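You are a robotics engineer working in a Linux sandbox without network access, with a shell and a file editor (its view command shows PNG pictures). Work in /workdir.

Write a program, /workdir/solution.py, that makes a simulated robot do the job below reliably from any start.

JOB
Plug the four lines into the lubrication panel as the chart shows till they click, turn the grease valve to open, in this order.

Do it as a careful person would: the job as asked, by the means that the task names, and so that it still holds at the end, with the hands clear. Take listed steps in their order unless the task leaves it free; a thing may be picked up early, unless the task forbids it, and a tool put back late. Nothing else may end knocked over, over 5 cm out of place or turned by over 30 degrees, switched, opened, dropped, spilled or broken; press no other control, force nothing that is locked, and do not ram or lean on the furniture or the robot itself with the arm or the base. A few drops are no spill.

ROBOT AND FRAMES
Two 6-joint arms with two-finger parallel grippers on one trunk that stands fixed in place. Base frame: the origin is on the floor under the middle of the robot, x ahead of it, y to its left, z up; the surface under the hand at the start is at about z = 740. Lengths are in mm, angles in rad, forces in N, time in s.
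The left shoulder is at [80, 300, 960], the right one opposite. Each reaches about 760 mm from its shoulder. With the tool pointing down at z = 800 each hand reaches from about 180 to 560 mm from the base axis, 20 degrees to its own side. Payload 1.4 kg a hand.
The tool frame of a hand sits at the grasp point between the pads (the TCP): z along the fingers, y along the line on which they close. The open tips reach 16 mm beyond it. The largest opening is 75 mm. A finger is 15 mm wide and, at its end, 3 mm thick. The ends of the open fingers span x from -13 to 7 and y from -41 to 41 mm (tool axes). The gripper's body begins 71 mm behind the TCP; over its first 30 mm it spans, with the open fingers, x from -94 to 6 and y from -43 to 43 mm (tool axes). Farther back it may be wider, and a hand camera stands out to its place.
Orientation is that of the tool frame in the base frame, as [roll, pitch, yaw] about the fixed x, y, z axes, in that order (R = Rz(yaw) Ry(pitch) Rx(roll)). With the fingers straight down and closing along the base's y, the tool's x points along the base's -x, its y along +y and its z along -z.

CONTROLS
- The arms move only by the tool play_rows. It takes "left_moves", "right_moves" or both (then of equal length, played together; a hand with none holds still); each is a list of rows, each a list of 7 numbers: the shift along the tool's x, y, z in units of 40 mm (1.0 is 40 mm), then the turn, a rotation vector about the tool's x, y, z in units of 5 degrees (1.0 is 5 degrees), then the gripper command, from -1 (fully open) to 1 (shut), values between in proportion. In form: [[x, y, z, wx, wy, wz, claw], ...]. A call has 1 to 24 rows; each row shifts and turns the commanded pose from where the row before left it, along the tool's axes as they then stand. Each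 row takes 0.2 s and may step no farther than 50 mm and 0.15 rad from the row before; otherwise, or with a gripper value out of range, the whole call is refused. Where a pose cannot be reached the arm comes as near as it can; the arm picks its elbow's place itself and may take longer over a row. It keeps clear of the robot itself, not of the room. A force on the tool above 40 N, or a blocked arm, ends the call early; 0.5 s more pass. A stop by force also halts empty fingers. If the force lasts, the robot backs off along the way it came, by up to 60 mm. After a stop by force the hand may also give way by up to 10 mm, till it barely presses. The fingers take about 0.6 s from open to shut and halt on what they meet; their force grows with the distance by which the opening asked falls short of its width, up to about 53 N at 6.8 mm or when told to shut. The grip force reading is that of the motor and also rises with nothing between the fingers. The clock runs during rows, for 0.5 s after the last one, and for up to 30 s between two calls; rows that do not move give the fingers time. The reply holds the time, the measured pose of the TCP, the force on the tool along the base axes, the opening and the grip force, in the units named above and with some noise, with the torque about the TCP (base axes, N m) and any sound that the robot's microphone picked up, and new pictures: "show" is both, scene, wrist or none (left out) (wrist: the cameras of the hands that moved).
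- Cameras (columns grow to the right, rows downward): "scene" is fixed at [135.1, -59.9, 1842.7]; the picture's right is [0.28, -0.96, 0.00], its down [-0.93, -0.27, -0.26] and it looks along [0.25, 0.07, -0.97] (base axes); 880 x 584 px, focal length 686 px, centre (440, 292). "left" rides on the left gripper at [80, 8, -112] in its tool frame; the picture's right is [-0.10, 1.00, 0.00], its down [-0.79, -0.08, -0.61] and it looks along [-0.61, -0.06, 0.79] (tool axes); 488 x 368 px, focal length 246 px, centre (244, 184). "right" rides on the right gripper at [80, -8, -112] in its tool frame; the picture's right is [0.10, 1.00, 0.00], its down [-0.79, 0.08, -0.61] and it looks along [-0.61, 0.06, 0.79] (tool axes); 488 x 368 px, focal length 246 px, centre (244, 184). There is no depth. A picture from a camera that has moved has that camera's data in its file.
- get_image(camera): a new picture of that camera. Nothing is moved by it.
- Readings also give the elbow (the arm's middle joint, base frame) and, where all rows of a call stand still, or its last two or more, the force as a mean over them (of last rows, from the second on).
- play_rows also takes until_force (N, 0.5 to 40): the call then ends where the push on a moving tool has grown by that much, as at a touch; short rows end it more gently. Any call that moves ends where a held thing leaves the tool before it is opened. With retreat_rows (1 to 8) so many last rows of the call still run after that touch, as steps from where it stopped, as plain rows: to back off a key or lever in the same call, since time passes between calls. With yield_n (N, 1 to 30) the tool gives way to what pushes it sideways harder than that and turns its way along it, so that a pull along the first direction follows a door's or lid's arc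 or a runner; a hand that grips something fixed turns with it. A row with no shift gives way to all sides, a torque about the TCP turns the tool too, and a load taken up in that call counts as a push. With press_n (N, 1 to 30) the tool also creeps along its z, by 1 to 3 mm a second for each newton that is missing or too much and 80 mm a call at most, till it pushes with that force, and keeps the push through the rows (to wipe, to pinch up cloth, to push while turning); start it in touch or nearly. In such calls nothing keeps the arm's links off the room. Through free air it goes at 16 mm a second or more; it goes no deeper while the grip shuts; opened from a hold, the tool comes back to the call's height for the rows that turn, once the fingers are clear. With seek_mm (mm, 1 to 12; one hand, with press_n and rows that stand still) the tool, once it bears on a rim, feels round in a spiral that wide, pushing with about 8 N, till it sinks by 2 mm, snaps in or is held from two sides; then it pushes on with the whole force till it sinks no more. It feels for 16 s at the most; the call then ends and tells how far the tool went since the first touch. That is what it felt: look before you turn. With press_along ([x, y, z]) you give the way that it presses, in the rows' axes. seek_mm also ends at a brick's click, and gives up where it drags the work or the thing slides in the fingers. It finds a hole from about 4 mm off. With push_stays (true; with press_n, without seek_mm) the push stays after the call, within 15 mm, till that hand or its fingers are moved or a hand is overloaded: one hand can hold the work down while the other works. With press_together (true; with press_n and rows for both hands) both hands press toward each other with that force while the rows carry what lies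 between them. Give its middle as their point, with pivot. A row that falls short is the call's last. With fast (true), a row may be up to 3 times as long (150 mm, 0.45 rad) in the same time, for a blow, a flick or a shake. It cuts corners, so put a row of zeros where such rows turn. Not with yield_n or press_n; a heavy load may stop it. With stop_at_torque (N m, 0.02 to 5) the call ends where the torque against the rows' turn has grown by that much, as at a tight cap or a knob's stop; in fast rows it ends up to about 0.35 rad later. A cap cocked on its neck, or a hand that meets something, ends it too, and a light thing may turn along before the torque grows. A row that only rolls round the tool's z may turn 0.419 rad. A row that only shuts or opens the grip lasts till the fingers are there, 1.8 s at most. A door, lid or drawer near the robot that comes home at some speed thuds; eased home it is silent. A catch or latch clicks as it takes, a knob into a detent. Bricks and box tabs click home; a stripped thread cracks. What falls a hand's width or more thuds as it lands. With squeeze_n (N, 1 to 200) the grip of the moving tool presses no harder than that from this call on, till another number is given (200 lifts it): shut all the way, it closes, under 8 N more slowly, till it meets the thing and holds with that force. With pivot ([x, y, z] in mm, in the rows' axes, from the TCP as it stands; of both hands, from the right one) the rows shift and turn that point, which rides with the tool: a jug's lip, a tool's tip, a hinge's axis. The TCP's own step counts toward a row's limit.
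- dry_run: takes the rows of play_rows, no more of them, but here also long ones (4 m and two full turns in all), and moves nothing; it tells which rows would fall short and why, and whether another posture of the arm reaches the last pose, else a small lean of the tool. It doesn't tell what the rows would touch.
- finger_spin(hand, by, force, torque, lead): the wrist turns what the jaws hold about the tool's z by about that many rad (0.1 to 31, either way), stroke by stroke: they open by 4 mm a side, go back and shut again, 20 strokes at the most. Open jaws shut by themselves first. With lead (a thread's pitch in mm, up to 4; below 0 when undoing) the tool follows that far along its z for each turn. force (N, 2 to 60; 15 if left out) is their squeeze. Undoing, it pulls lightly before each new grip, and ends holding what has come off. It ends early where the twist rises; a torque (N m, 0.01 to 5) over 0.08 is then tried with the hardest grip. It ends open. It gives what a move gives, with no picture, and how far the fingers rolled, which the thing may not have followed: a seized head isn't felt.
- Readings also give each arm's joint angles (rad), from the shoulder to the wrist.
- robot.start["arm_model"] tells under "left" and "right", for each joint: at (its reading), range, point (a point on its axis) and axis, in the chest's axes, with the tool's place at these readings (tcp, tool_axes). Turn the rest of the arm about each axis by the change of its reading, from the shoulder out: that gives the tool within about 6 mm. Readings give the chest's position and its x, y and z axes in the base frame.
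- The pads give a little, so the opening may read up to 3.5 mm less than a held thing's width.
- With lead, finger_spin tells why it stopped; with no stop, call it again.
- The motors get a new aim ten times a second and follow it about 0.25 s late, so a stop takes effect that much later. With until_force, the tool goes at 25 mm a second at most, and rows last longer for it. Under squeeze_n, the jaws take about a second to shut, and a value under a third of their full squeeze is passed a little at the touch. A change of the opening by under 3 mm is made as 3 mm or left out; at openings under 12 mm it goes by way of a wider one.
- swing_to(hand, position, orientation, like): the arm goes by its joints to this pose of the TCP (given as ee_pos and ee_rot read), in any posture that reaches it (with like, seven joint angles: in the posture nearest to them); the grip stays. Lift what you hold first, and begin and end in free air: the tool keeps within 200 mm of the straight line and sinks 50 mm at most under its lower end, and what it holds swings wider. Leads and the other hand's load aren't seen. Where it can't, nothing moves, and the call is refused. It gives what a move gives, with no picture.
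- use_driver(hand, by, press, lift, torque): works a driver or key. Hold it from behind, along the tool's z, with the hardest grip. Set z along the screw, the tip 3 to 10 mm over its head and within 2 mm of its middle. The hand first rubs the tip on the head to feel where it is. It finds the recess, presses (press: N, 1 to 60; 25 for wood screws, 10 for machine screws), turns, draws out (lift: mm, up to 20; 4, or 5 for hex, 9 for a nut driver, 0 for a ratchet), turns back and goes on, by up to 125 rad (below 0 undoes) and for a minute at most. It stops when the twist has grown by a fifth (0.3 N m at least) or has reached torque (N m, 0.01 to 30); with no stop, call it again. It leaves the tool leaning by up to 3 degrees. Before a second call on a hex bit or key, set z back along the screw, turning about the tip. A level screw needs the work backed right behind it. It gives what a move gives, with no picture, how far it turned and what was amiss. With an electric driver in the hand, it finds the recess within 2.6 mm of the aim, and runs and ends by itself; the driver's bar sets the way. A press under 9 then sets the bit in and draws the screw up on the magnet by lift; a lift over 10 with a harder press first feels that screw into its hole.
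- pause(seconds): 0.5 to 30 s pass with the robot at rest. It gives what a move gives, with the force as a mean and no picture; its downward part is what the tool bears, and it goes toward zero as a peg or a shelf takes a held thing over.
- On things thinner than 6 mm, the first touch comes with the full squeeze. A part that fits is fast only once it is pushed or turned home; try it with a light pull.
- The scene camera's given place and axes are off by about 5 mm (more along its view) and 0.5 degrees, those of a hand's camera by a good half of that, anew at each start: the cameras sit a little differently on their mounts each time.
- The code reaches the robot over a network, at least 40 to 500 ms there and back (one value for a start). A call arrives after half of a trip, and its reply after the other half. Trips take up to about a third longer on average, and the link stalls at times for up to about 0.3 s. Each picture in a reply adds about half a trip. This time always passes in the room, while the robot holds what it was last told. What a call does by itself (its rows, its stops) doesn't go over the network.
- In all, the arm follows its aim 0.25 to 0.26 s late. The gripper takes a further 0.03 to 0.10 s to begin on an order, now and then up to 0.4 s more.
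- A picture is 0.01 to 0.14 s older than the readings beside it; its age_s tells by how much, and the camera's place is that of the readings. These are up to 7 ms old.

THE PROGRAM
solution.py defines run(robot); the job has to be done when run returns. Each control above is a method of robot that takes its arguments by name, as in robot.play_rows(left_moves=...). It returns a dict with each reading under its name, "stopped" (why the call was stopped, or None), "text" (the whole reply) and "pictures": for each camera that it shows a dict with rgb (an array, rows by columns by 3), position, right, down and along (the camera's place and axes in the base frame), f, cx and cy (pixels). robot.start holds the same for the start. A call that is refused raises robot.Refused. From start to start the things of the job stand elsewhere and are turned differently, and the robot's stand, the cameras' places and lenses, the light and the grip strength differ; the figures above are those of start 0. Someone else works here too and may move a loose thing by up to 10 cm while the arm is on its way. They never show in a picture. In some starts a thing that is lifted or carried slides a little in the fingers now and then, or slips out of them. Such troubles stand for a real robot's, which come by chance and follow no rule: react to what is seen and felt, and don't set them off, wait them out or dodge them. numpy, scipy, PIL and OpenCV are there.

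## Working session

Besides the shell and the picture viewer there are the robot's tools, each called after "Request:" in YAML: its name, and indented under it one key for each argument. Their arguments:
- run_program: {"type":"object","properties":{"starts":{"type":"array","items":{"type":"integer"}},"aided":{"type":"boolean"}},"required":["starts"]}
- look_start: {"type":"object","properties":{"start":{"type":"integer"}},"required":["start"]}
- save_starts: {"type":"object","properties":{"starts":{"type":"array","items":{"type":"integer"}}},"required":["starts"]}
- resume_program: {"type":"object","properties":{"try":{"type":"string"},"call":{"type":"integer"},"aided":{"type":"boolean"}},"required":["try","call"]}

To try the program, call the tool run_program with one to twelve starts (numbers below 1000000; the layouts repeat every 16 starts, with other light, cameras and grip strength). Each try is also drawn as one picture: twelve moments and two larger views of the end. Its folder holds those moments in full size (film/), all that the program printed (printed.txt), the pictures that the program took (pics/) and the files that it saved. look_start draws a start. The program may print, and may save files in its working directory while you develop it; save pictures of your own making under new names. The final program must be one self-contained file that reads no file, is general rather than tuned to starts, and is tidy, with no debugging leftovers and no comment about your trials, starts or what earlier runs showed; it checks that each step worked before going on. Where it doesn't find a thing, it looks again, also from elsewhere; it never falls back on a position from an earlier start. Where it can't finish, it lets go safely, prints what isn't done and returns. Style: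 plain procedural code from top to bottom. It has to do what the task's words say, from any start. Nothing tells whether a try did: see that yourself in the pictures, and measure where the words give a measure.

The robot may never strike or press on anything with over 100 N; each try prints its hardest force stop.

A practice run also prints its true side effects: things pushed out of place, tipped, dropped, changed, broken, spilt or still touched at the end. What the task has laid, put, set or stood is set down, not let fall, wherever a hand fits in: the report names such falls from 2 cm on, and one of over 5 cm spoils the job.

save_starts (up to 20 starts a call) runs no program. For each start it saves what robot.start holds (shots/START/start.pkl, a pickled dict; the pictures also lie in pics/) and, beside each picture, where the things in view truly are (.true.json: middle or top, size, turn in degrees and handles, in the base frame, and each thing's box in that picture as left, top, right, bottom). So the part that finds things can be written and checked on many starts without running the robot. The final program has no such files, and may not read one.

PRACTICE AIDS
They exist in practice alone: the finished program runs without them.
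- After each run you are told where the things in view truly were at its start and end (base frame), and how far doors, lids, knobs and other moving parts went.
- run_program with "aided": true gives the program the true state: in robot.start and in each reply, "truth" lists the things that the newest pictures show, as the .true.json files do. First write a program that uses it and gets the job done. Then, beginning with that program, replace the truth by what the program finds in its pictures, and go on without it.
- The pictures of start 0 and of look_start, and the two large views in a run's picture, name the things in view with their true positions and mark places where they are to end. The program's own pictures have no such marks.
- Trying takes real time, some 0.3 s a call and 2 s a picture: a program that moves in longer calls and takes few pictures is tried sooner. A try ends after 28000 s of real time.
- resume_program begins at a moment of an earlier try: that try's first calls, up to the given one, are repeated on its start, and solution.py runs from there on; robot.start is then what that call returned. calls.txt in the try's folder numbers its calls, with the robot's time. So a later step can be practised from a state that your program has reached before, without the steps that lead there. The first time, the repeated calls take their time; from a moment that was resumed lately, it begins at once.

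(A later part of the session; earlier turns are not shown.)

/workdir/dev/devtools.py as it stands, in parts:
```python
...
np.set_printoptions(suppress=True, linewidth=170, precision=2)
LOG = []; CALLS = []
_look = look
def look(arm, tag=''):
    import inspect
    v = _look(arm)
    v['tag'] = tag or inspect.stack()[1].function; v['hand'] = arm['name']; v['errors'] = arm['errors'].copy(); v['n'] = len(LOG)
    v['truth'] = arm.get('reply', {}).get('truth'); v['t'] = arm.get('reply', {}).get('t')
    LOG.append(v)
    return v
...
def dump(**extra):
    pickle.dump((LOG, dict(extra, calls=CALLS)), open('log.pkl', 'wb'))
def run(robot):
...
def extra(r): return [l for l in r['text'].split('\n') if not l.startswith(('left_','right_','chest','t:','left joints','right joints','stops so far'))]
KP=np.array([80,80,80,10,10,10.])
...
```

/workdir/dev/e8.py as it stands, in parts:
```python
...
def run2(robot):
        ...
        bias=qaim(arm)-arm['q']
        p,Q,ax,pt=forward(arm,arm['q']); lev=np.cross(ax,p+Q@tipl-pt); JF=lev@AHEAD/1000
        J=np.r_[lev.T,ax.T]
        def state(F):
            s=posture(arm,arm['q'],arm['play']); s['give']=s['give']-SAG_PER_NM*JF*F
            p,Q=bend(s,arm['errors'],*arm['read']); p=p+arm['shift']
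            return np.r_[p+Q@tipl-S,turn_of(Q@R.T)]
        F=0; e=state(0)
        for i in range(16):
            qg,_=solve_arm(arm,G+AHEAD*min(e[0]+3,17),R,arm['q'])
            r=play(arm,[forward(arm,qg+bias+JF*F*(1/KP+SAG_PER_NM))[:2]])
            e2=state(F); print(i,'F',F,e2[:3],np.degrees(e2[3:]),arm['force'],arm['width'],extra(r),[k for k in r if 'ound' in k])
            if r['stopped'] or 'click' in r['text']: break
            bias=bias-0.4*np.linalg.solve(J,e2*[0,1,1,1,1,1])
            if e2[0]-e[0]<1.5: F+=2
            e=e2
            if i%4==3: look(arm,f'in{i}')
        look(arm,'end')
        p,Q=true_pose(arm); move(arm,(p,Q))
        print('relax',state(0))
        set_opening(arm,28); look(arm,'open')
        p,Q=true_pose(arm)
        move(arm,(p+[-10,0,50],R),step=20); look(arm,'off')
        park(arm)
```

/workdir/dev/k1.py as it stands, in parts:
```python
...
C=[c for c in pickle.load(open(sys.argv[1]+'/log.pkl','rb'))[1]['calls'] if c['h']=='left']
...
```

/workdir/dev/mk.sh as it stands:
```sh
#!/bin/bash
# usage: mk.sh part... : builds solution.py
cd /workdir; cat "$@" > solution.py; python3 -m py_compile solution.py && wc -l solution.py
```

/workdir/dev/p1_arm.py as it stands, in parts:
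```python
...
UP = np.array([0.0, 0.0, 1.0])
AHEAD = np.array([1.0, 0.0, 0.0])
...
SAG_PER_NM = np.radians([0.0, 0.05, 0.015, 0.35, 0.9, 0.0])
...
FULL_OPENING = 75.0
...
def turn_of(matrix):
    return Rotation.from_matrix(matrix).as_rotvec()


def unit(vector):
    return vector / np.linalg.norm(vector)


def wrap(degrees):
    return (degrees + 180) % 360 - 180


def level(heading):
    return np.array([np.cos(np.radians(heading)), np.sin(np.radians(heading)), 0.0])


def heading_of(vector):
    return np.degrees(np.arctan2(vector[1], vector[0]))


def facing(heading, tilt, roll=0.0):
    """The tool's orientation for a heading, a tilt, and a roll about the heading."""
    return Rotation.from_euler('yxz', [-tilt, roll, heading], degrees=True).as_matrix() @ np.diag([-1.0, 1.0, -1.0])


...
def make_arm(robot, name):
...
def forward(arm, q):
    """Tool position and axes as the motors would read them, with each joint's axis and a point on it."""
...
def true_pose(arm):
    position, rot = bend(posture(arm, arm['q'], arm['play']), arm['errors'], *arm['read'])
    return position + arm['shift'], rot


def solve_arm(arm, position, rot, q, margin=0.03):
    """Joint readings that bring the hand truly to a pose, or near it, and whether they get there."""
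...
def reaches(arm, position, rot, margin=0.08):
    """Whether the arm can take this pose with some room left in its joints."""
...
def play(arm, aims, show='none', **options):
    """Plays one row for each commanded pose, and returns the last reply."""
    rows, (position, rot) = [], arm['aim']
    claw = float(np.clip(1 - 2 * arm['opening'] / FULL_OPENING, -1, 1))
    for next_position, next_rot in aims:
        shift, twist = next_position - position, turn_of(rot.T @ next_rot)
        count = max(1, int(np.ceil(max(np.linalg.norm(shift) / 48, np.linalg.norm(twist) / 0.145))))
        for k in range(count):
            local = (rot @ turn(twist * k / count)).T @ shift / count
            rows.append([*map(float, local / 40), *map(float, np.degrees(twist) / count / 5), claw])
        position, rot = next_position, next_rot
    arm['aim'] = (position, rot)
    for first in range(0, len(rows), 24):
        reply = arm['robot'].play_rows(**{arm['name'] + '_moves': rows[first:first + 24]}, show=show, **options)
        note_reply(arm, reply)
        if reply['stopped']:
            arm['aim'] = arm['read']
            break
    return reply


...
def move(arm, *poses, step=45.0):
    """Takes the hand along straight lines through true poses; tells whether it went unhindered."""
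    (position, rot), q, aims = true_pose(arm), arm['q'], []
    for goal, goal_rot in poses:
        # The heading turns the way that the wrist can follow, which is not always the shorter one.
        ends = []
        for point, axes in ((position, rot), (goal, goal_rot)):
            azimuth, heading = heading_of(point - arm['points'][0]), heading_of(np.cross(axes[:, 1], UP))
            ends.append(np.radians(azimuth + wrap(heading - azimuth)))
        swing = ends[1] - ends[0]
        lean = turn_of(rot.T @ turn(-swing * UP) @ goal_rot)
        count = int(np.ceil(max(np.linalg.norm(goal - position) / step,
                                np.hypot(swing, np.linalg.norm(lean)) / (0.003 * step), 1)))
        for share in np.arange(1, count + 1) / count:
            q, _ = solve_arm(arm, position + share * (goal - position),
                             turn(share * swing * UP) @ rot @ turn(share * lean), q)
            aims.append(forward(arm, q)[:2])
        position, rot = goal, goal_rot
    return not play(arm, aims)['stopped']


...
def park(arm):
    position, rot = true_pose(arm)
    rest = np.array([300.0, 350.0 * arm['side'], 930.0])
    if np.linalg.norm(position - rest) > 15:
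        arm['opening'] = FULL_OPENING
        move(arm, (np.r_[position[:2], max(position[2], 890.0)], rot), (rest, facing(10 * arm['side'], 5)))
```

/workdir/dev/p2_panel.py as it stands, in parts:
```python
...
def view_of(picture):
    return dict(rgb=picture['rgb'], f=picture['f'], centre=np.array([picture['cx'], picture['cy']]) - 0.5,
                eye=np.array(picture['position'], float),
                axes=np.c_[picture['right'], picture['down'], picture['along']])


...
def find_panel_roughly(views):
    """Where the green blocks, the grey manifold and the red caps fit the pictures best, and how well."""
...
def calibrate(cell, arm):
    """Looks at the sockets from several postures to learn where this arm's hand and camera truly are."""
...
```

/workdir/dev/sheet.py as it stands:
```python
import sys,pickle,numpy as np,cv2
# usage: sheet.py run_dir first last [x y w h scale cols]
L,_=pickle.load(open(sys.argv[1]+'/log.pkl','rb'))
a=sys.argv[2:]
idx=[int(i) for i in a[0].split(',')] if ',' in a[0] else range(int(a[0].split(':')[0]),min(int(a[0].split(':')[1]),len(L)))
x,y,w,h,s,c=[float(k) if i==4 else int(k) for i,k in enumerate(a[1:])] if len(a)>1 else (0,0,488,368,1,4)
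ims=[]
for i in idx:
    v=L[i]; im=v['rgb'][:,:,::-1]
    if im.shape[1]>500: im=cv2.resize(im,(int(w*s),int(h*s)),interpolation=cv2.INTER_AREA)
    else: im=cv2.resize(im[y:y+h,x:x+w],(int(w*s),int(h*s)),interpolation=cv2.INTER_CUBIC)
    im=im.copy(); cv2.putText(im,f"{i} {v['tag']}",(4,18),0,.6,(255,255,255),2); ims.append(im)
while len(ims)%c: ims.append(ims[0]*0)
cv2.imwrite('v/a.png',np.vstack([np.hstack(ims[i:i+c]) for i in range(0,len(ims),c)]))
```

View /workdir/v/a.png

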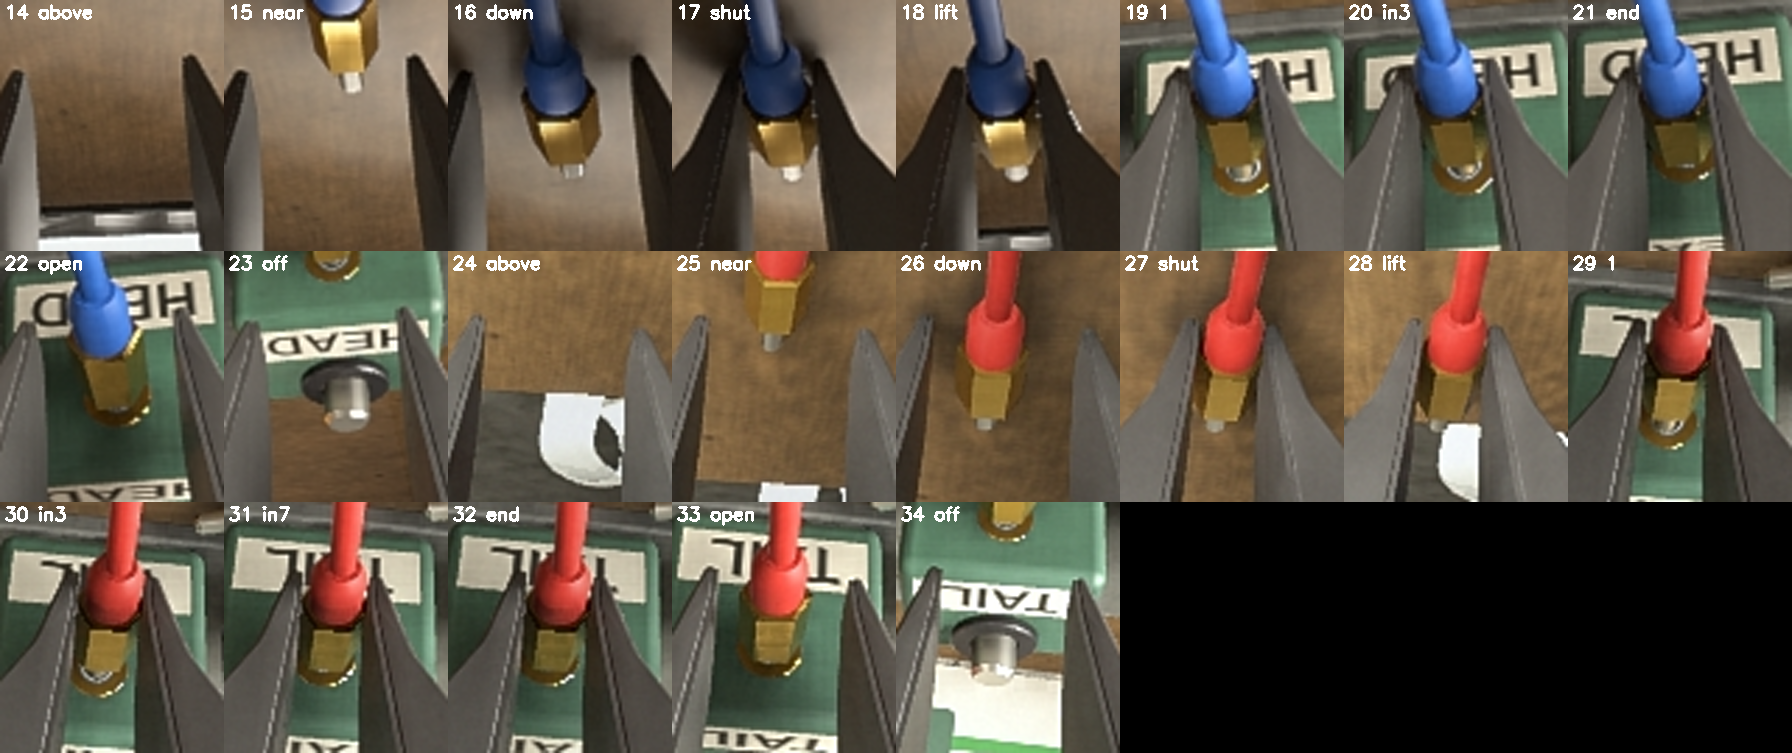

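```bash
cd /workdir && cat dev/k1.py; cat > dev/k2.py <<'EOF'
import sys,pickle,numpy as np
from scipy.spatial.transform import Rotation as Ro
np.set_printoptions(suppress=True,precision=1,linewidth=200)
for run in sys.argv[1:]:
    L,E=pickle.load(open(run+'/log.pkl','rb')); C=E['calls']
    for i,c in enumerate(C):
        d=c['aim'][0]-c['read'][0]
        if np.linalg.norm(d)>45: print(run[5:8],i,c['h'][0],'t',c['t'],'dt',round(c['t']-C[i-1]['t'],1),d,round(np.linalg.norm(d)),np.degrees(Ro.from_matrix(c['aim'][1]@c['read'][1].T).as_rotvec()),'moved',c['read'][0]-C[i-1]['read'][0],c['f'],(c['stopped'] or '')[:20])
EOF
python3 dev/k2.py runs/005_start0 runs/009_start0 runs/010_start0
```

```text
exec(open('dev/p1_arm.py').read())
import pickle,types,sys
np.set_printoptions(suppress=True, linewidth=170, precision=2)
st=pickle.load(open('shots/0/start.pkl','rb'))
arm=make_arm(types.SimpleNamespace(start=st),'left')
def ikr(P,R,q):
    for i in range(10):
        p,Q,ax,pt=forward(arm,q); q=q+np.linalg.solve(np.r_[np.cross(ax,p-pt).T,ax.T],np.r_[P-p,turn_of(R@Q.T)])
    return q
C=[c for c in pickle.load(open(sys.argv[1]+'/log.pkl','rb'))[1]['calls'] if c['h']=='left']
for c in C[-36:]:
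    q=ikr(*c['read'],c['q']); qa=ikr(*c['aim'],q); p,Q,ax,pt=forward(arm,q)
    tau=np.cross(ax,p-pt)@c['f']/1000+ax@c['m']
    print(c['n'],np.degrees(qa-q),-tau,(c['aim'][0]-c['read'][0]).round(1),c['stopped'] or '')
005 69 l t 92.9 dt 1.0 [42.8  0.5 25.9] 50 [-0.1 -9.9  0.2] moved [ 0.6 -1.   0.3] [-2.   1.3 -5.7] 
005 70 l t 93.9 dt 1.0 [56.6 -0.8 36.1] 67 [  0.  -13.3   0. ] moved [1.4 1.2 0.4] [-0.5  0.2 -3.3] 
005 71 l t 94.7 dt 0.8 [56.7 -0.9 36.3] 67 [ -0.1 -13.4   0.1] moved [-0.1  0.1 -0.2] [-5.5 -1.5 -2.7] 
005 72 l t 95.8 dt 1.1 [67.4 -1.1 47.9] 83 [ -0.1 -16.1   0.1] moved [ 4.   0.2 -0.2] [-7.3  0.9 -5.5] 
005 73 l t 96.8 dt 1.0 [80.3 -1.5 60. ] 100 [ -0.2 -19.6   0.2] moved [1.  0.3 0.2] [-15.   -0.4  -4.4] 
005 74 l t 98.0 dt 1.2 [83.8 -0.5 61. ] 104 [ -0.1 -20.4   0.4] moved [-3.5 -1.  -1. ] [ 1.  -0.4 -0.8] stopped in row 1 (le
005 78 l t 102.0 dt 1.1 [45.8 -0.4 26.4] 53 [ -0.2 -10.4   0.1] moved [ 0.6 -0.2  0.3] [-8.7 -1.4 -2.4] 
005 79 l t 103.0 dt 1.0 [59.9 -0.5 37.2] 71 [ -0.3 -13.9   0.2] moved [0.8 0.  0.1] [-9.   0.4 -1.7] 
005 80 l t 103.8 dt 0.8 [59.9 -0.5 37.3] 71 [ -0.3 -13.9   0.2] moved [ 0.   0.  -0.1] [-8.9  0.6 -1. ] 
005 81 l t 104.8 dt 1.0 [73.7 -0.1 48.4] 88 [ -0.4 -17.4   0.3] moved [ 0.6 -0.4  0.6] [-9.   0.5 -2. ] 
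005 82 l t 105.6 dt 0.8 [73.6 -1.1 48.7] 88 [ -0.3 -17.4   0.3] moved [ 0.1  1.  -0.3] [-9.   0.3 -2.6] 
009 60 l t 84.6 dt 1.0 [43.  -1.2 23.7] 49 [-0.4 -9.7 -0. ] moved [ 1.1 -0.2  0.1] [ 1.6  0.4 -2.5] 
009 61 l t 85.6 dt 1.0 [53.8 -1.8 31.1] 62 [ -0.3 -12.4   0.1] moved [0.8 0.5 0.2] [-9.4  0.1 -3.1] 
009 62 l t 86.4 dt 0.8 [53.6 -1.4 31.1] 62 [ -0.4 -12.4   0. ] moved [ 0.2 -0.4  0. ] [-6.4 -0.1 -2.2] 
009 63 l t 88.8 dt 2.4 [172.9   0.5 192. ] 258 [ -1.1 -51.2   1.2] moved [ 6.6 -0.9  1.6] [-5.7  0.8 -2. ] stopped in row 8 (le
009 102 r t 132.2 dt 1.0 [46.5 11.8 22.8] 53 [  2.8 -10.2  -0.9] moved [ 0.4  0.  -0.3] [-12.9  -2.8   1.1] 
009 103 r t 133.2 dt 1.0 [57.3 13.3 29.3] 66 [  3.3 -12.7  -1.4] moved [0.5 0.1 0.2] [-10.1  -0.1  -1. ] 
009 104 r t 134.0 dt 0.8 [57.3 13.3 29.3] 66 [  3.3 -12.7  -1.4] moved [0. 0. 0.] [-8.8 -0.3 -0.3] 
009 105 r t 136.3 dt 2.3 [207.5  23.7 175. ] 272 [ 12.1 -55.3  -9.8] moved [-20.2  -5.6   0.7] [-7.9 -3.4 -0.5] stopped in row 8 (ri
009 117 l t 149.7 dt 0.8 [-44.9  -6.8  -2.4] 45 [ 0.1  1.  -0.7] moved [ 0.   0.  -0.1] [ 0.7 -0.2 -0.4] 
010 63 l t 85.9 dt 0.8 [52.2 -1.1 30.8] 61 [ -0.3 -11.9   0. ] moved [ 2.1  0.9 -0.2] [-8.1  0.  -2. ] 
010 64 l t 86.7 dt 0.8 [67.5 -1.5 42.9] 80 [ -0.3 -15.6   0.1] moved [1.6 0.2 0.2] [-13.9   0.6  -5.1] 
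010 65 l t 87.5 dt 0.8 [79.8 -0.2 55.6] 97 [ -0.4 -18.9   0.4] moved [ 3.6 -0.3  0.7] [-12.3  -0.2  -4.2] 
010 66 l t 88.8 dt 1.3 [85.1  0.3 57.5] 103 [ -0.4 -20.2   0.5] moved [-2.5 -0.2 -1. ] [-0.1 -0.7 -1. ] stopped in row 1 (le
010 107 r t 133.4 dt 0.9 [49.   7.3 25. ] 55 [  1.9 -11.   -1.6] moved [1.6 0.2 0.5] [-3.4  0.7 -3.9] 
010 108 r t 134.2 dt 0.8 [61.   8.8 36.1] 71 [  2.3 -14.3  -2.1] moved [ 4.1  0.1 -0.8] [-11.2  -2.3  -5.3] 
010 109 r t 135.0 dt 0.8 [63.3  8.4 37.2] 74 [  2.3 -14.4  -2.2] moved [0.8 0.1 0. ] [-16.   -2.9  -3.4] 
010 110 r t 135.8 dt 0.8 [78.   9.5 48.6] 92 [  2.8 -17.9  -2.9] moved [1.2 0.  0.3] [-12.7  -1.6  -4.3] 
010 111 r t 136.6 dt 0.8 [78.   9.4 48.6] 92 [  2.8 -17.9  -2.8] moved [0.  0.1 0. ] [-10.    0.   -3.4] 
010 112 r t 137.4 dt 0.8 [91.9 10.2 61.1] 111 [  3.3 -21.5  -3.6] moved [0.9 0.1 0.1] [-14.   -1.5  -4.1] 
010 113 r t 138.9 dt 1.5 [110.   10.9  74.5] 133 [  4.3 -26.3  -4.8] moved [-4.3 -0.2  0.2] [-0.5 -0.6 -0.9] stopped in row 1 (ri
```

```bash
cd /workdir && python3 - <<'EOF'
import pickle,numpy as np
for run in ('009','010'):
  L,E=pickle.load(open(f'runs/{run}_start0/log.pkl','rb'))
  for i,c in enumerate(E['calls']):
    x=[l for l in c['text'].split('\n') if not l.startswith(('left_','right_','chest','t:','left joints','right joints','stops so far'))]
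    x=[l for l in x if 'picture' not in l.lower()]
    if x: print(run,i,c['t'],x)
EOF
cat runs/009_start0/calls.txt | sed -n 58,70p; ls runs/009_start0
```

```text
009 63 88.8 ['stopped in row 8 (left hand): the arm was blocked; the commanded pose is now the measured one']
009 105 136.3 ['stopped in row 8 (right hand): the arm was blocked; the commanded pose is now the measured one']
009 109 140.5 ["right hand out of reach, approached as far as the arm can: row 1 (row 1: the arm can't take that pose from this posture; short by 0.0 mm and 0.087 rad)"]
009 114 147.3 ["left hand out of reach, approached as far as the arm can: row 5 (row 5: the arm would meet the robot's body; short by 12.0 mm and 0.017 rad)"]
009 116 148.9 ["left hand out of reach, approached as far as the arm can: row 1 (row 1: the arm would meet the robot's body; short by 15.0 mm and 0.0 rad)"]
009 117 149.7 ["left hand out of reach, approached as far as the arm can: row 1 (row 1: the arm would meet the robot's body; short by 15.0 mm and 0.0 rad)"]
010 66 88.8 ['stopped in row 1 (left hand): the arm was blocked; the commanded pose is now the measured one']
010 113 138.9 ['stopped in row 1 (right hand): the arm was blocked; the commanded pose is now the measured one']
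58 81.6 s play_rows
59 82.6 s play_rows
60 83.6 s play_rows
61 84.6 s play_rows
62 85.6 s play_rows
63 86.4 s play_rows
64 88.8 s play_rows
65 89.6 s play_rows
66 90.4 s play_rows
67 91.2 s play_rows
68 92.6 s play_rows
69 93.4 s play_rows
70 94.7 s play_rows
calls.txt
film
film.png
log.pkl
pics
printed.txt
solution.py
```

```bash
cd /workdir && python3 - <<'EOF'
s=open('dev/e8.py').read()
a=s.index("        for i in range(16):"); b=s.index("        look(arm,'end')")
s=s[:a]+'''        print(arm['limits'].T,arm['q'])
        def aim(d,F):
            qg,_=solve_arm(arm,G+AHEAD*d,R,arm['q'])
            return forward(arm,qg+bias+JF*F*(1/KP+SAG_PER_NM))[:2]
        for i,F in enumerate((0,2,4,6,8,0)):
            r=play(arm,[aim(e[0]+(3 if F else 0),F)])
            e=state(F); print(i,'F',F,e[:3],np.degrees(e[3:]),arm['force'],arm['width'],extra(r))
        look(arm,'in')
        for top in (14,18,22,26,30,35):
            n=int(np.ceil(top/5)); d0=e[0]
            ramp=[aim(d0+(13-d0)*min(1,k/n*1.3),top*k/n) for k in range(1,n+1)]
            r=play(arm,ramp+ramp[-1:]+[aim(min(13,d0+2),top*k/n) for k in range(n-1,-1,-1)])
            e=state(0); print('top',top,r['t'],e[:3],np.degrees(e[3:]),arm['force'],arm['width'],extra(r))
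            look(arm,f'top{top}')
        for F in (-4,-8,-12,0):
            r=play(arm,[aim(e[0],F)]); print('pull',F,state(F)[:3],extra(r))
'''+s[b:]
open('dev/e9.py','w').write(s)
EOF
dev/mk.sh dev/p1_arm.py dev/p2_panel.py dev/devtools.py dev/e9.py
```

```text
528 solution.py
```

Request:
run_program:
  starts: [0]
  aided: true

```text
start 0: the program ran to its end; ended at 197 s after 146 calls; force stops 0; side effects: none; picture: runs/011_start0/film.png
truly, at the start (base frame, mm): red grease line middle [407.0, -75.0, 744.0]; red line plug middle [404.0, 179.0, 747.0], turned 92.0 degrees; red line plug middle [408.0, -329.0, 747.0], turned 82.0 degrees; yellow grease line middle [328.0, 182.0, 744.0]; yellow line plug middle [329.0, 436.0, 747.0], turned 96.0 degrees; yellow line plug middle [328.0, -72.0, 747.0], turned 88.0 degrees; blue grease line middle [437.0, 150.0, 744.0]; blue line plug middle [424.0, 404.0, 747.0], turned 92.0 degrees; blue line plug middle [449.0, -104.0, 747.0], turned 92.0 degrees; green grease line middle [283.0, -65.0, 744.0]; green line plug middle [286.0, 189.0, 747.0], turned 91.0 degrees; green line plug middle [282.0, -319.0, 747.0], turned 90.0 degrees; grease valve middle [540.0, 17.0, 826.0], turned to 0.0 degrees (shut 0.0, open 90.0); safety goggles middle [500.0, -630.0, 672.0], turned -60.0 degrees; grease line chart middle [785.0, -117.0, 873.0], turned -99.0 degrees
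truly, at the end (base frame, mm): red grease line middle [380.0, -38.0, 757.0]; red line plug middle [406.0, 190.0, 747.0], turned 19.0 degrees; red line plug middle [460.0, -165.0, 790.0], turned 70.0 degrees; yellow grease line middle [328.0, 182.0, 744.0]; yellow line plug middle [329.0, 436.0, 747.0], turned 106.0 degrees; yellow line plug middle [327.0, -72.0, 747.0], turned 13.0 degrees; blue grease line middle [379.0, 114.0, 757.0]; blue line plug middle [460.0, 285.0, 790.0], turned 94.0 degrees; blue line plug middle [452.0, -116.0, 747.0], turned -151.0 degrees; green grease line middle [283.0, -65.0, 744.0]; green line plug middle [286.0, 189.0, 747.0], turned 91.0 degrees; green line plug middle [282.0, -319.0, 747.0], turned 90.0 degrees; grease valve middle [540.0, 17.0, 826.0], turned to 0.0 degrees (shut 0.0, open 90.0); safety goggles middle [500.0, -630.0, 672.0], turned -60.0 degrees
truly, parts that move: grease valve turns from 0 (shut) to 90 (open) degrees: 0 at the start, 0 to 0 on the way, 0 at the end
 now the measured one']
top 26 102.8 [13.92  0.51 -0.19] [ 0.45 -0.23 -0.29] [-3.4  0.8 -2.9] 14.4 ['stopped in row 12 (left hand): the arm was blocked; the commanded pose is now the measured one']
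top 30 106.4 [14.3  -0.01  0.39] [ 0.24 -0.45 -0.5 ] [-5.9 -0.4 -0.9] 14.4 ['stopped in row 11 (left hand): the arm was blocked; the commanded pose is now the measured one']
top 35 110.0 [14.03  0.47  0.67] [ 0.08 -0.45 -0.27] [-7.3 -0.2 -3.6] 14.4 ['stopped in row 11 (left hand): the arm was blocked; the commanded pose is now the measured one']
pull -4 [14.83  0.9   0.48] []
pull -8 [14.    1.79  0.44] []
pull -12 [19.43  1.94  2.91] ['stopped in row 1 (left hand): the arm was blocked; the commanded pose is now the measured one']
pull 0 [14.19  1.42 -0.01] []
relax [13.87  1.55 -0.09  0.    0.   -0.  ]
width 14.4 [-3.87  0.14 -0.11] [-0.4  1.9  4.1]
tip in tool [-31.08   0.    26.02] [0.01 0.77 0.38]
width 14.4
width 14.4
[[-2.58 -1.54  0.03 -1.54  0.03 -2.06]
 [ 3.02  2.06  3.05  1.54  3.11  2.06]] [0.36 0.54 1.93 0.35 1.74 0.33]
0 F 0 [-1.98 -0.69 -1.09] [ 0.17  0.12 -0.09] [ 0.9 -0.2 -0.9] 14.4 []
1 F 2 [ 0.13 -0.2  -0.74] [ 0.26 -0.06 -0.1 ] [-4.6 -1.1 -1.8] 14.4 []
2 F 4 [ 2.02  1.14 -1.37] [ 0.22 -0.07  0.09] [-8.3 -2.  -3. ] 14.4 []
3 F 6 [ 2.78  1.29 -2.18] [0.24 0.09 0.19] [-14.8  -2.4  -1. ] 14.4 []
4 F 8 [ 6.38  1.43 -2.21] [ 0.43 -0.43 -0.  ] [-12.3  -1.8  -3.9] 14.4 []
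5 F 0 [ 7.29  0.12 -0.19] [ 0.15 -0.29  0.01] [ 7.2  1.7 -6.1] 14.4 []
top 14 163.1 [ 8.7   0.96 -0.78] [-0.24  0.1   0.19] [3.4 1.4 0.3] 14.4 []
top 18 167.9 [13.39  0.81 -0.63] [-0.14 -0.53  0.16] [ 0.  -0.5 -1.8] 14.4 ['heard: snap']
top 22 173.6 [13.55  0.8  -0.69] [-0.25 -0.19  0.18] [ 0.7 -0.1 -0.6] 14.4 []
top 26 176.6 [13.26  0.68  0.18] [0.22 0.1  0.01] [-3.6 -1.9 -0.3] 14.4 ['stopped in row 8 (right hand): the arm was blocked; the commanded pose is now the measured one']
top 30 180.3 [13.97 -0.13  1.1 ] [ 0.01 -0.13  0.03] [-7.3 -2.5 -0.7] 14.4 ['stopped in row 12 (right hand): the arm was blocked; the commanded pose is now the measured one']
top 35 183.9 [13.89 -0.31  0.99] [-0.26 -0.25  0.08] [-6.2 -1.9 -0.8] 14.4 ['stopped in row 11 (right hand): the arm was blocked; the commanded pose is now the measured one']
pull -4 [13.97  1.24  1.91] []
pull -8 [13.33  0.24  1.63] []
pull -12 [18.83  0.34  3.82] ['stopped in row 1 (right hand): the arm was blocked; the commanded pose is now the measured one']
pull 0 [13.09  1.4   0.56] []
relax [13.13  0.51  0.46 -0.01  0.   -0.  ]
```

```bash
cd /workdir && cat runs/011_start0/printed.txt | cut -c1-300 | head -28; python3 dev/sheet.py runs/011_start0 18:60 204 130 80 90 2.8 8
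```

```text
rough [485.  55. 790.] 1.2794873
True [467.93  57.38 788.21] [ 0.61 -0.3   0.23 -2.31  1.4   1.   -3.48 -0.28  3.13 -0.14  0.07 -0.01  0.04 -0.01  0.16] [7, 5, 3, 5, 4, 6, 5]
True [467.61  59.53 786.96] [ 0.08  0.53 -0.23 -5.96 -1.11  0.22  3.27 -0.94 -2.18 -0.01  0.04 -0.05  0.21 -1.77  1.07] [8, 5, 5, 5, 6, 5, 6]
width 14.4 [-1.22  0.15 -1.26] [-1.8 -0.4  2.2]
tip in tool [-30.72   0.    25.92] [ 0.02  0.18 -0.1 ]
width 14.4
width 14.4
[[-2.58 -1.54  0.03 -1.54  0.03 -2.06]
 [ 3.02  2.06  3.05  1.54  3.11  2.06]] [0.04 0.41 2.12 0.2  1.57 0.03]
0 F 0 [-1.26  0.85 -0.41] [-0.02 -0.02 -0.04] [-0.5  0.8  0.5] 14.4 []
1 F 2 [-0.26  0.74 -1.67] [ 0.08  0.13 -0.17] [-4.9  0.8 -1.9] 14.4 []
2 F 4 [ 2.18  0.55 -2.09] [-0.03  0.34 -0.05] [-5.7 -0.3 -3. ] 14.4 []
3 F 6 [ 3.67  0.59 -2.39] [ 0.22  0.26 -0.05] [-2.6  1.1 -2.9] 14.4 []
4 F 8 [ 4.75  0.55 -4.23] [ 0.12  0.36 -0.1 ] [ 0.7 -0.7 -0.3] 14.4 ['stopped in row 1 (left hand): the arm was blocked; the commanded pose is now the measured one']
5 F 0 [ 8.34  0.44 -2.06] [ 0.12 -0.46 -0.08] [ 3.  -1.  -1.7] 14.4 []
top 14 90.2 [10.02  0.78 -1.73] [ 0.36  0.22 -0.27] [ 3.1 -1.  -2.8] 14.4 []
top 18 95.2 [14.26  1.06 -1.97] [ 0.35 -0.28 -0.39] [-3.5 -0.7 -2.7] 14.4 ['heard: snap']
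top 22 99.0 [14.1   1.14 -1.54] [ 0.51 -0.06 -0.27] [-0.7  0.2 -2.9] 14.4 ['stopped in row 13 (left hand): the arm was blocked; the commanded pose is now the measured one']
top 26 102.8 [13.92  0.51 -0.19] [ 0.45 -0.23 -0.29] [-3.4  0.8 -2.9] 14.4 ['stopped in row 12 (left hand): the arm was blocked; the commanded pose is now the measured one']
top 30 106.4 [14.3  -0.01  0.39] [ 0.24 -0.45 -0.5 ] [-5.9 -0.4 -0.9] 14.4 ['stopped in row 11 (left hand): the arm was blocked; the commanded pose is now the measured one']
top 35 110.0 [14.03  0.47  0.67] [ 0.08 -0.45 -0.27] [-7.3 -0.2 -3.6] 14.4 ['stopped in row 11 (left hand): the arm was blocked; the commanded pose is now the measured one']
pull -4 [14.83  0.9   0.48] []
pull -8 [14.    1.79  0.44] []
pull -12 [19.43  1.94  2.91] ['stopped in row 1 (left hand): the arm was blocked; the commanded pose is now the measured one']
pull 0 [14.19  1.42 -0.01] []
relax [13.87  1.55 -0.09  0.    0.   -0.  ]
width 14.4 [-3.87  0.14 -0.11] [-0.4  1.9  4.1]
tip in tool [-31.08   0.    26.02] [0.01 0.77 0.38]
```

View /workdir/v/a.png

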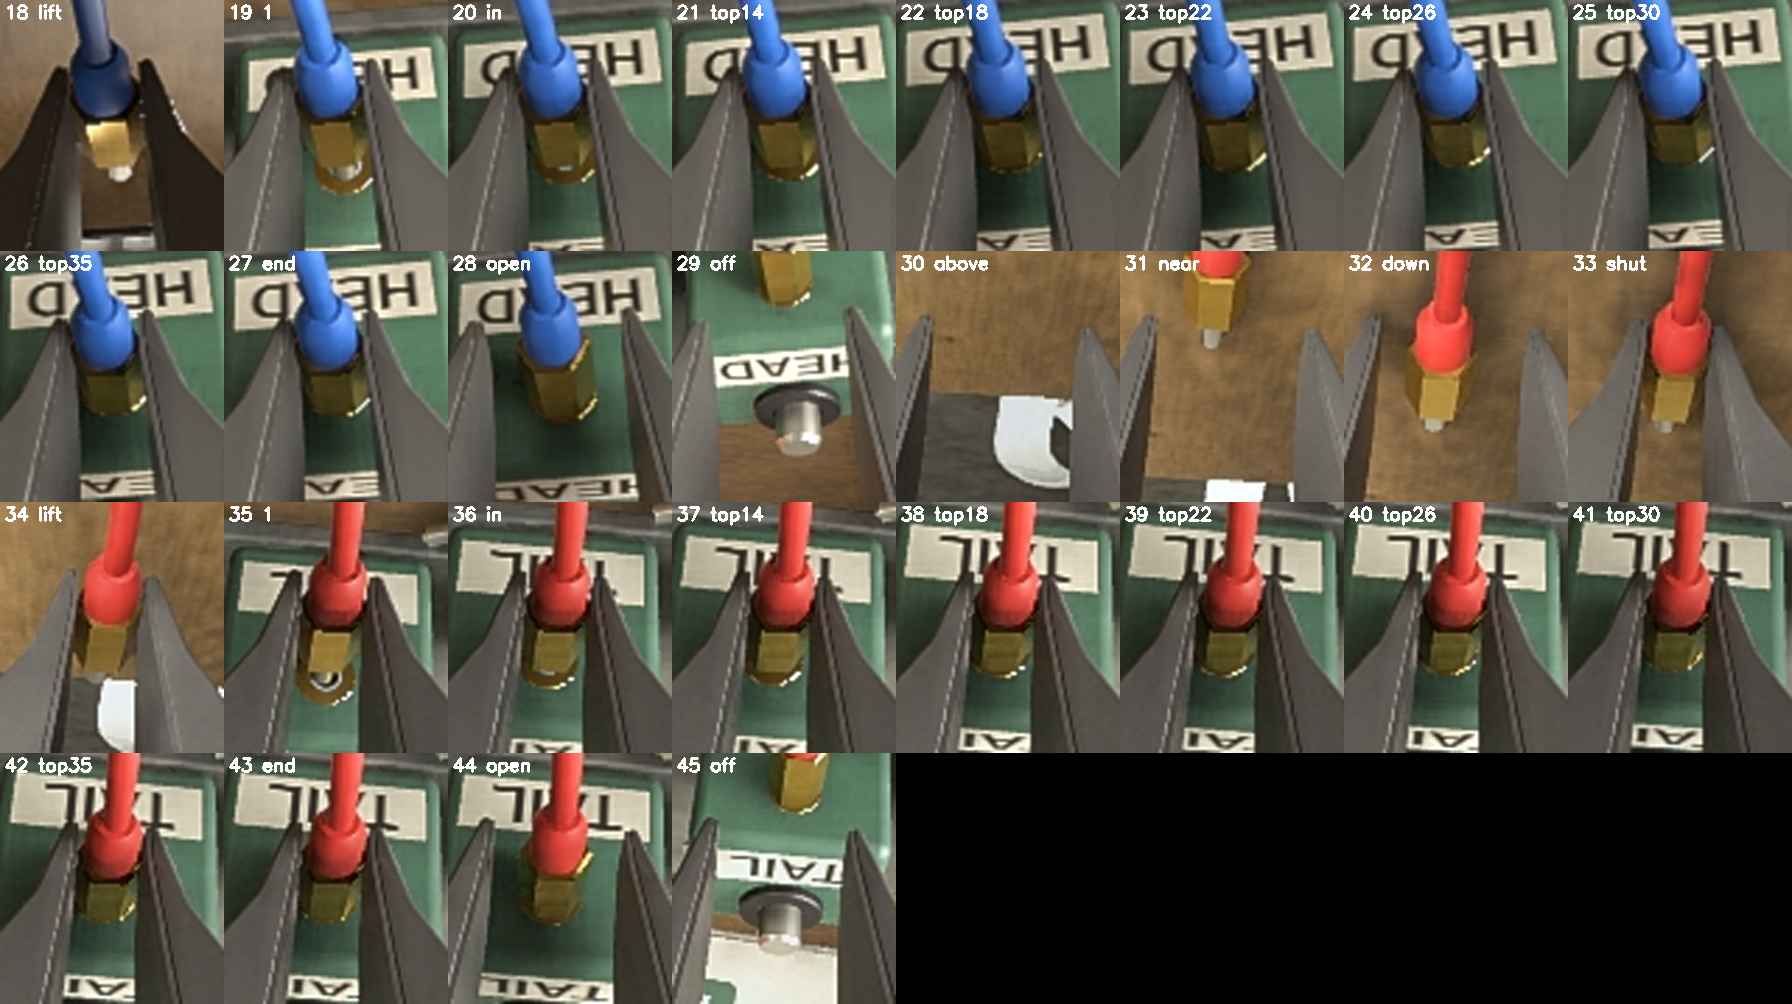

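```bash
cd /workdir
python3 - <<'EOF'
import pickle,numpy as np
from scipy.spatial.transform import Rotation as Ro
np.set_printoptions(suppress=True,precision=1,linewidth=200)
L,E=pickle.load(open('runs/011_start0/log.pkl','rb'))
for i,c in enumerate(E['calls']):
    if i<56 and i%2==0 or 78<i<90: print(i,c['h'][0],c['read'][0],c['aim'][0]-c['read'][0],np.degrees(Ro.from_matrix(c['aim'][1]@c['read'][1].T).as_rotvec()))
EOF
```

```text
0 l [412.7  97.8 855.9] [-0.6  0.9 -2.4] [0.4 0.1 0. ]
2 l [407.1 221.7 835.5] [ 0.3 -1.6  1.6] [-0.1 -0.3 -0.1]
4 l [409.5 192.9 898.4] [ 1.5 -2.1 -0.9] [-0.1 -0.1 -0.3]
6 l [398.9  92.5 861.5] [ 0.1  0.1 -0.7] [ 0.2  0.  -0.1]
8 l [382.7 240.9 855.4] [-2.3  0.2 -0.6] [-0.2  0.1 -0.3]
10 l [339.2 152.4 890.6] [ 1.1 -1.  -0.5] [0.1 0.2 0. ]
12 l [422.5 171.  834.5] [-1.2  0.2 -2.2] [ 0.4  0.2 -0.5]
14 l [301.5 347.6 929.9] [-0.1 -0.6  1.3] [-0.2  0.1 -0.2]
16 r [394.7  13.7 853.9] [ 0.5 -0.  -1.2] [-0.4 -0.3 -0.4]
18 r [ 418.6 -112.3  830.3] [-0.4  0.9  2.1] [ 0.1 -0.1  0.4]
20 r [415.1   8.7 864.3] [-1.   1.3 -4.3] [-0.   0.6 -0. ]
22 r [ 386.1 -130.8  839.9] [-0.1 -0.4  0.7] [ 0.1 -0.2  0.1]
24 r [349.9 -45.9 887. ] [-0.7  2.2 -0.9] [ 0.2  0.1 -0. ]
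26 r [430.9 -62.6 832.9] [-0.3  0.2 -1.7] [-0.2 -0.1  0.1]
28 r [429.5  49.2 844.8] [ 0.8 -0.7 -1.6] [0.  0.2 0. ]
30 l [423.3 388.7 825.6] [1.7 0.2 0.2] [ 0.2  0.1 -0. ]
32 l [426.1 388.3 782.1] [-0.5 -0.7 -1.3] [ 0.2  0.2 -0.2]
34 l [425.9 387.2 781.2] [-1.  -0.1 -2.1] [ 0.2 -0.1 -0.2]
36 l [424.6 388.3 779.7] [ 0.9 -0.   0.1] [ 0.2  0.  -0.4]
38 l [425.4 388.3 780.5] [0.8 0.6 0.4] [ 0.2  0.1 -0.2]
40 l [423.9 389.1 760.9] [ 0.1  0.4 -2.8] [ 0.2  0.1 -0.3]
42 l [424.5 388.1 754.6] [ 1.2  1.1 -2.5] [ 0.2 -0.1 -0.1]
44 l [424.5 388.5 754.6] [ 2.   0.8 -5.5] [ 0.2 -0.1 -0.1]
46 l [424.4 388.4 754.5] [ 2.1  0.9 -5.4] [ 0.2 -0.2 -0.2]
48 l [422.4 387.  811.8] [2.9 1.2 4. ] [ 0.1 -0.8  0.2]
50 l [397.8 284.4 796.9] [ 4.  -0.8  0.2] [-0.3 -0.6 -0.6]
52 l [421.8 283.8 797.7] [ 2.1  0.4 -0.6] [-0.  -0.2  0.1]
54 l [429.2 284.2 797.5] [ 1.7  1.5 -0.4] [-0.1 -0.2  0.1]
79 l [446.  285.1 797.6] [-106.     0.3  -23.2] [ 0.3 23.1 -0.6]
80 l [446.1 284.8 797.7] [ 2.2 -1.1 -0. ] [ 0.1 -0.4 -0. ]
81 l [445.9 284.8 797.6] [ 2.4 -1.1  0.1] [ 0.  -0.5 -0.2]
82 l [445.8 284.8 797.7] [ 0.1 -0.  -0.1] [-0.1  0.  -0. ]
83 l [444.3 284.6 797.2] [1.6 0.2 0.4] [-0.1 -0.4 -0. ]
84 l [444.3 284.6 797.2] [1.6 0.2 0.4] [-0.1 -0.4 -0. ]
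85 l [428.7 285.3 842.9] [ 5.3 -0.8  4.2] [-0.1 -1.7  0.1]
86 l [428.7 285.2 842.7] [ 5.3 -0.7  4.4] [-0.1 -1.7  0.1]
87 l [301.6 345.4 932.8] [-0.  -0.1 -0.7] [-0.3 -1.1 -0.1]
88 r [ 406.8 -319.2  823.2] [2.8 2.5 2. ] [ 0.1 -0.1  0.4]
89 r [ 407.1 -319.2  823.3] [2.5 2.5 1.9] [ 0.1 -0.   0.5]
```

```bash
cd /workdir && python3 - <<'EOF'
s=open('dev/p1_arm.py').read()
s=s.replace("""        if reply['stopped']:
            arm['aim'] = arm['read']
            break
    return reply
""","""        if reply['stopped'] or 'out of reach' in reply['text']:
            arm['aim'] = arm['read']
            break
    return reply
""")
s=s.replace("""    return not play(arm, aims)['stopped']
""","""    reply = play(arm, aims)
    (aim, aim_rot), (read, read_rot) = arm['aim'], arm['read']
    if np.linalg.norm(aim - read) > 7 or np.linalg.norm(turn_of(aim_rot.T @ read_rot)) > 0.02:
        arm['aim'] = arm['read']
    return not reply['stopped'] and np.linalg.norm(true_pose(arm)[0] - position) < 12
""")
s=s.replace("""    rest = np.array([300.0, 350.0 * arm['side'], 930.0])
    if np.linalg.norm(position - rest) > 15:
        arm['opening'] = FULL_OPENING
        move(arm, (np.r_[position[:2], max(position[2], 890.0)], rot), (rest, facing(10 * arm['side'], 5)))
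""","""    rest = np.array([285.0, 390.0 * arm['side'], 870.0])
    if np.linalg.norm(position - rest) > 15:
        move(arm, (np.r_[position[:2], max(position[2], 870.0)], rot), (rest, facing(0, -15)))
""")
open('dev/p1_arm.py','w').write(s)
EOF
cat > dev/e10.py <<'EOF'
def run2(robot):
    st=robot.start
    cell=dict(arms=[make_arm(robot,'left'),make_arm(robot,'right')])
    o,s=find_panel_roughly([view_of(st['pictures']['scene'])])
    cell['origin']=cell['rough_origin']=o
    for arm in cell['arms']:
        ok=calibrate(cell,arm)
    piv=np.array([t['pivot'] for t in st['truth'] if 'pivot' in t] or [[0,0,0]])[0]
    print(cell['origin']-piv+[70,0,32],[len(p) for a in cell['arms'] for _,p in a['sightings']])
    META.update(origin=cell['origin'],table=cell['table'],errors=[a['errors'] for a in cell['arms']],truth=st['truth'])
    for arm in cell['arms']:
        arm['opening']=0
        for y in (130,390):
            ok=move(arm,(np.array([285,y*arm['side'],870.]),facing(0,-15))); look(arm,'survey')
            if not ok: print('short',true_pose(arm)[0])
    for arm in cell['arms']:
      arm['opening']=32
      for T in [t for t in st['truth'] if t['name'].endswith('grease line')]:
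        col=T['name'].split()[0]
        for t in st['truth']:
            if t['name']!=col+' line plug' or t['centre'][2]>760: continue
            c=np.array(t['centre']); e=min((np.array(k) for k in T['corners']),key=lambda k:np.linalg.norm(k-c)); d=unit((c-e)*[1,1,0]); hd=heading_of(d)
            if c[1]*arm['side']<0: continue
            R=facing(hd,25); P=c-d*13+UP*80
            if not reaches(arm,P,R):
                az=heading_of(P-arm['points'][0]); hd=az+np.clip(wrap(hd-az),-105,105); R=facing(hd,25); P=c-level(hd)*13+UP*80
                if not reaches(arm,P,R): continue
            if P[0]>cell['origin'][0]-50 and abs(P[1]-cell['origin'][1])<330: P[2]+=25
            p,Q=true_pose(arm); move(arm,(np.r_[p[:2],870],Q),(np.r_[P[:2],870],R),(P,R)); v=look(arm,'above'); v['plug']=(col,c,d)
      park(arm)
EOF
sed -i 's/^LOG = \[\]; CALLS = \[\]/LOG = []; CALLS = []; META = {}/; s/dict(extra, calls=CALLS)/dict(META, calls=CALLS)/' dev/devtools.py
dev/mk.sh dev/p1_arm.py dev/p2_panel.py dev/devtools.py dev/e10.py
```

```text
494 solution.py
```

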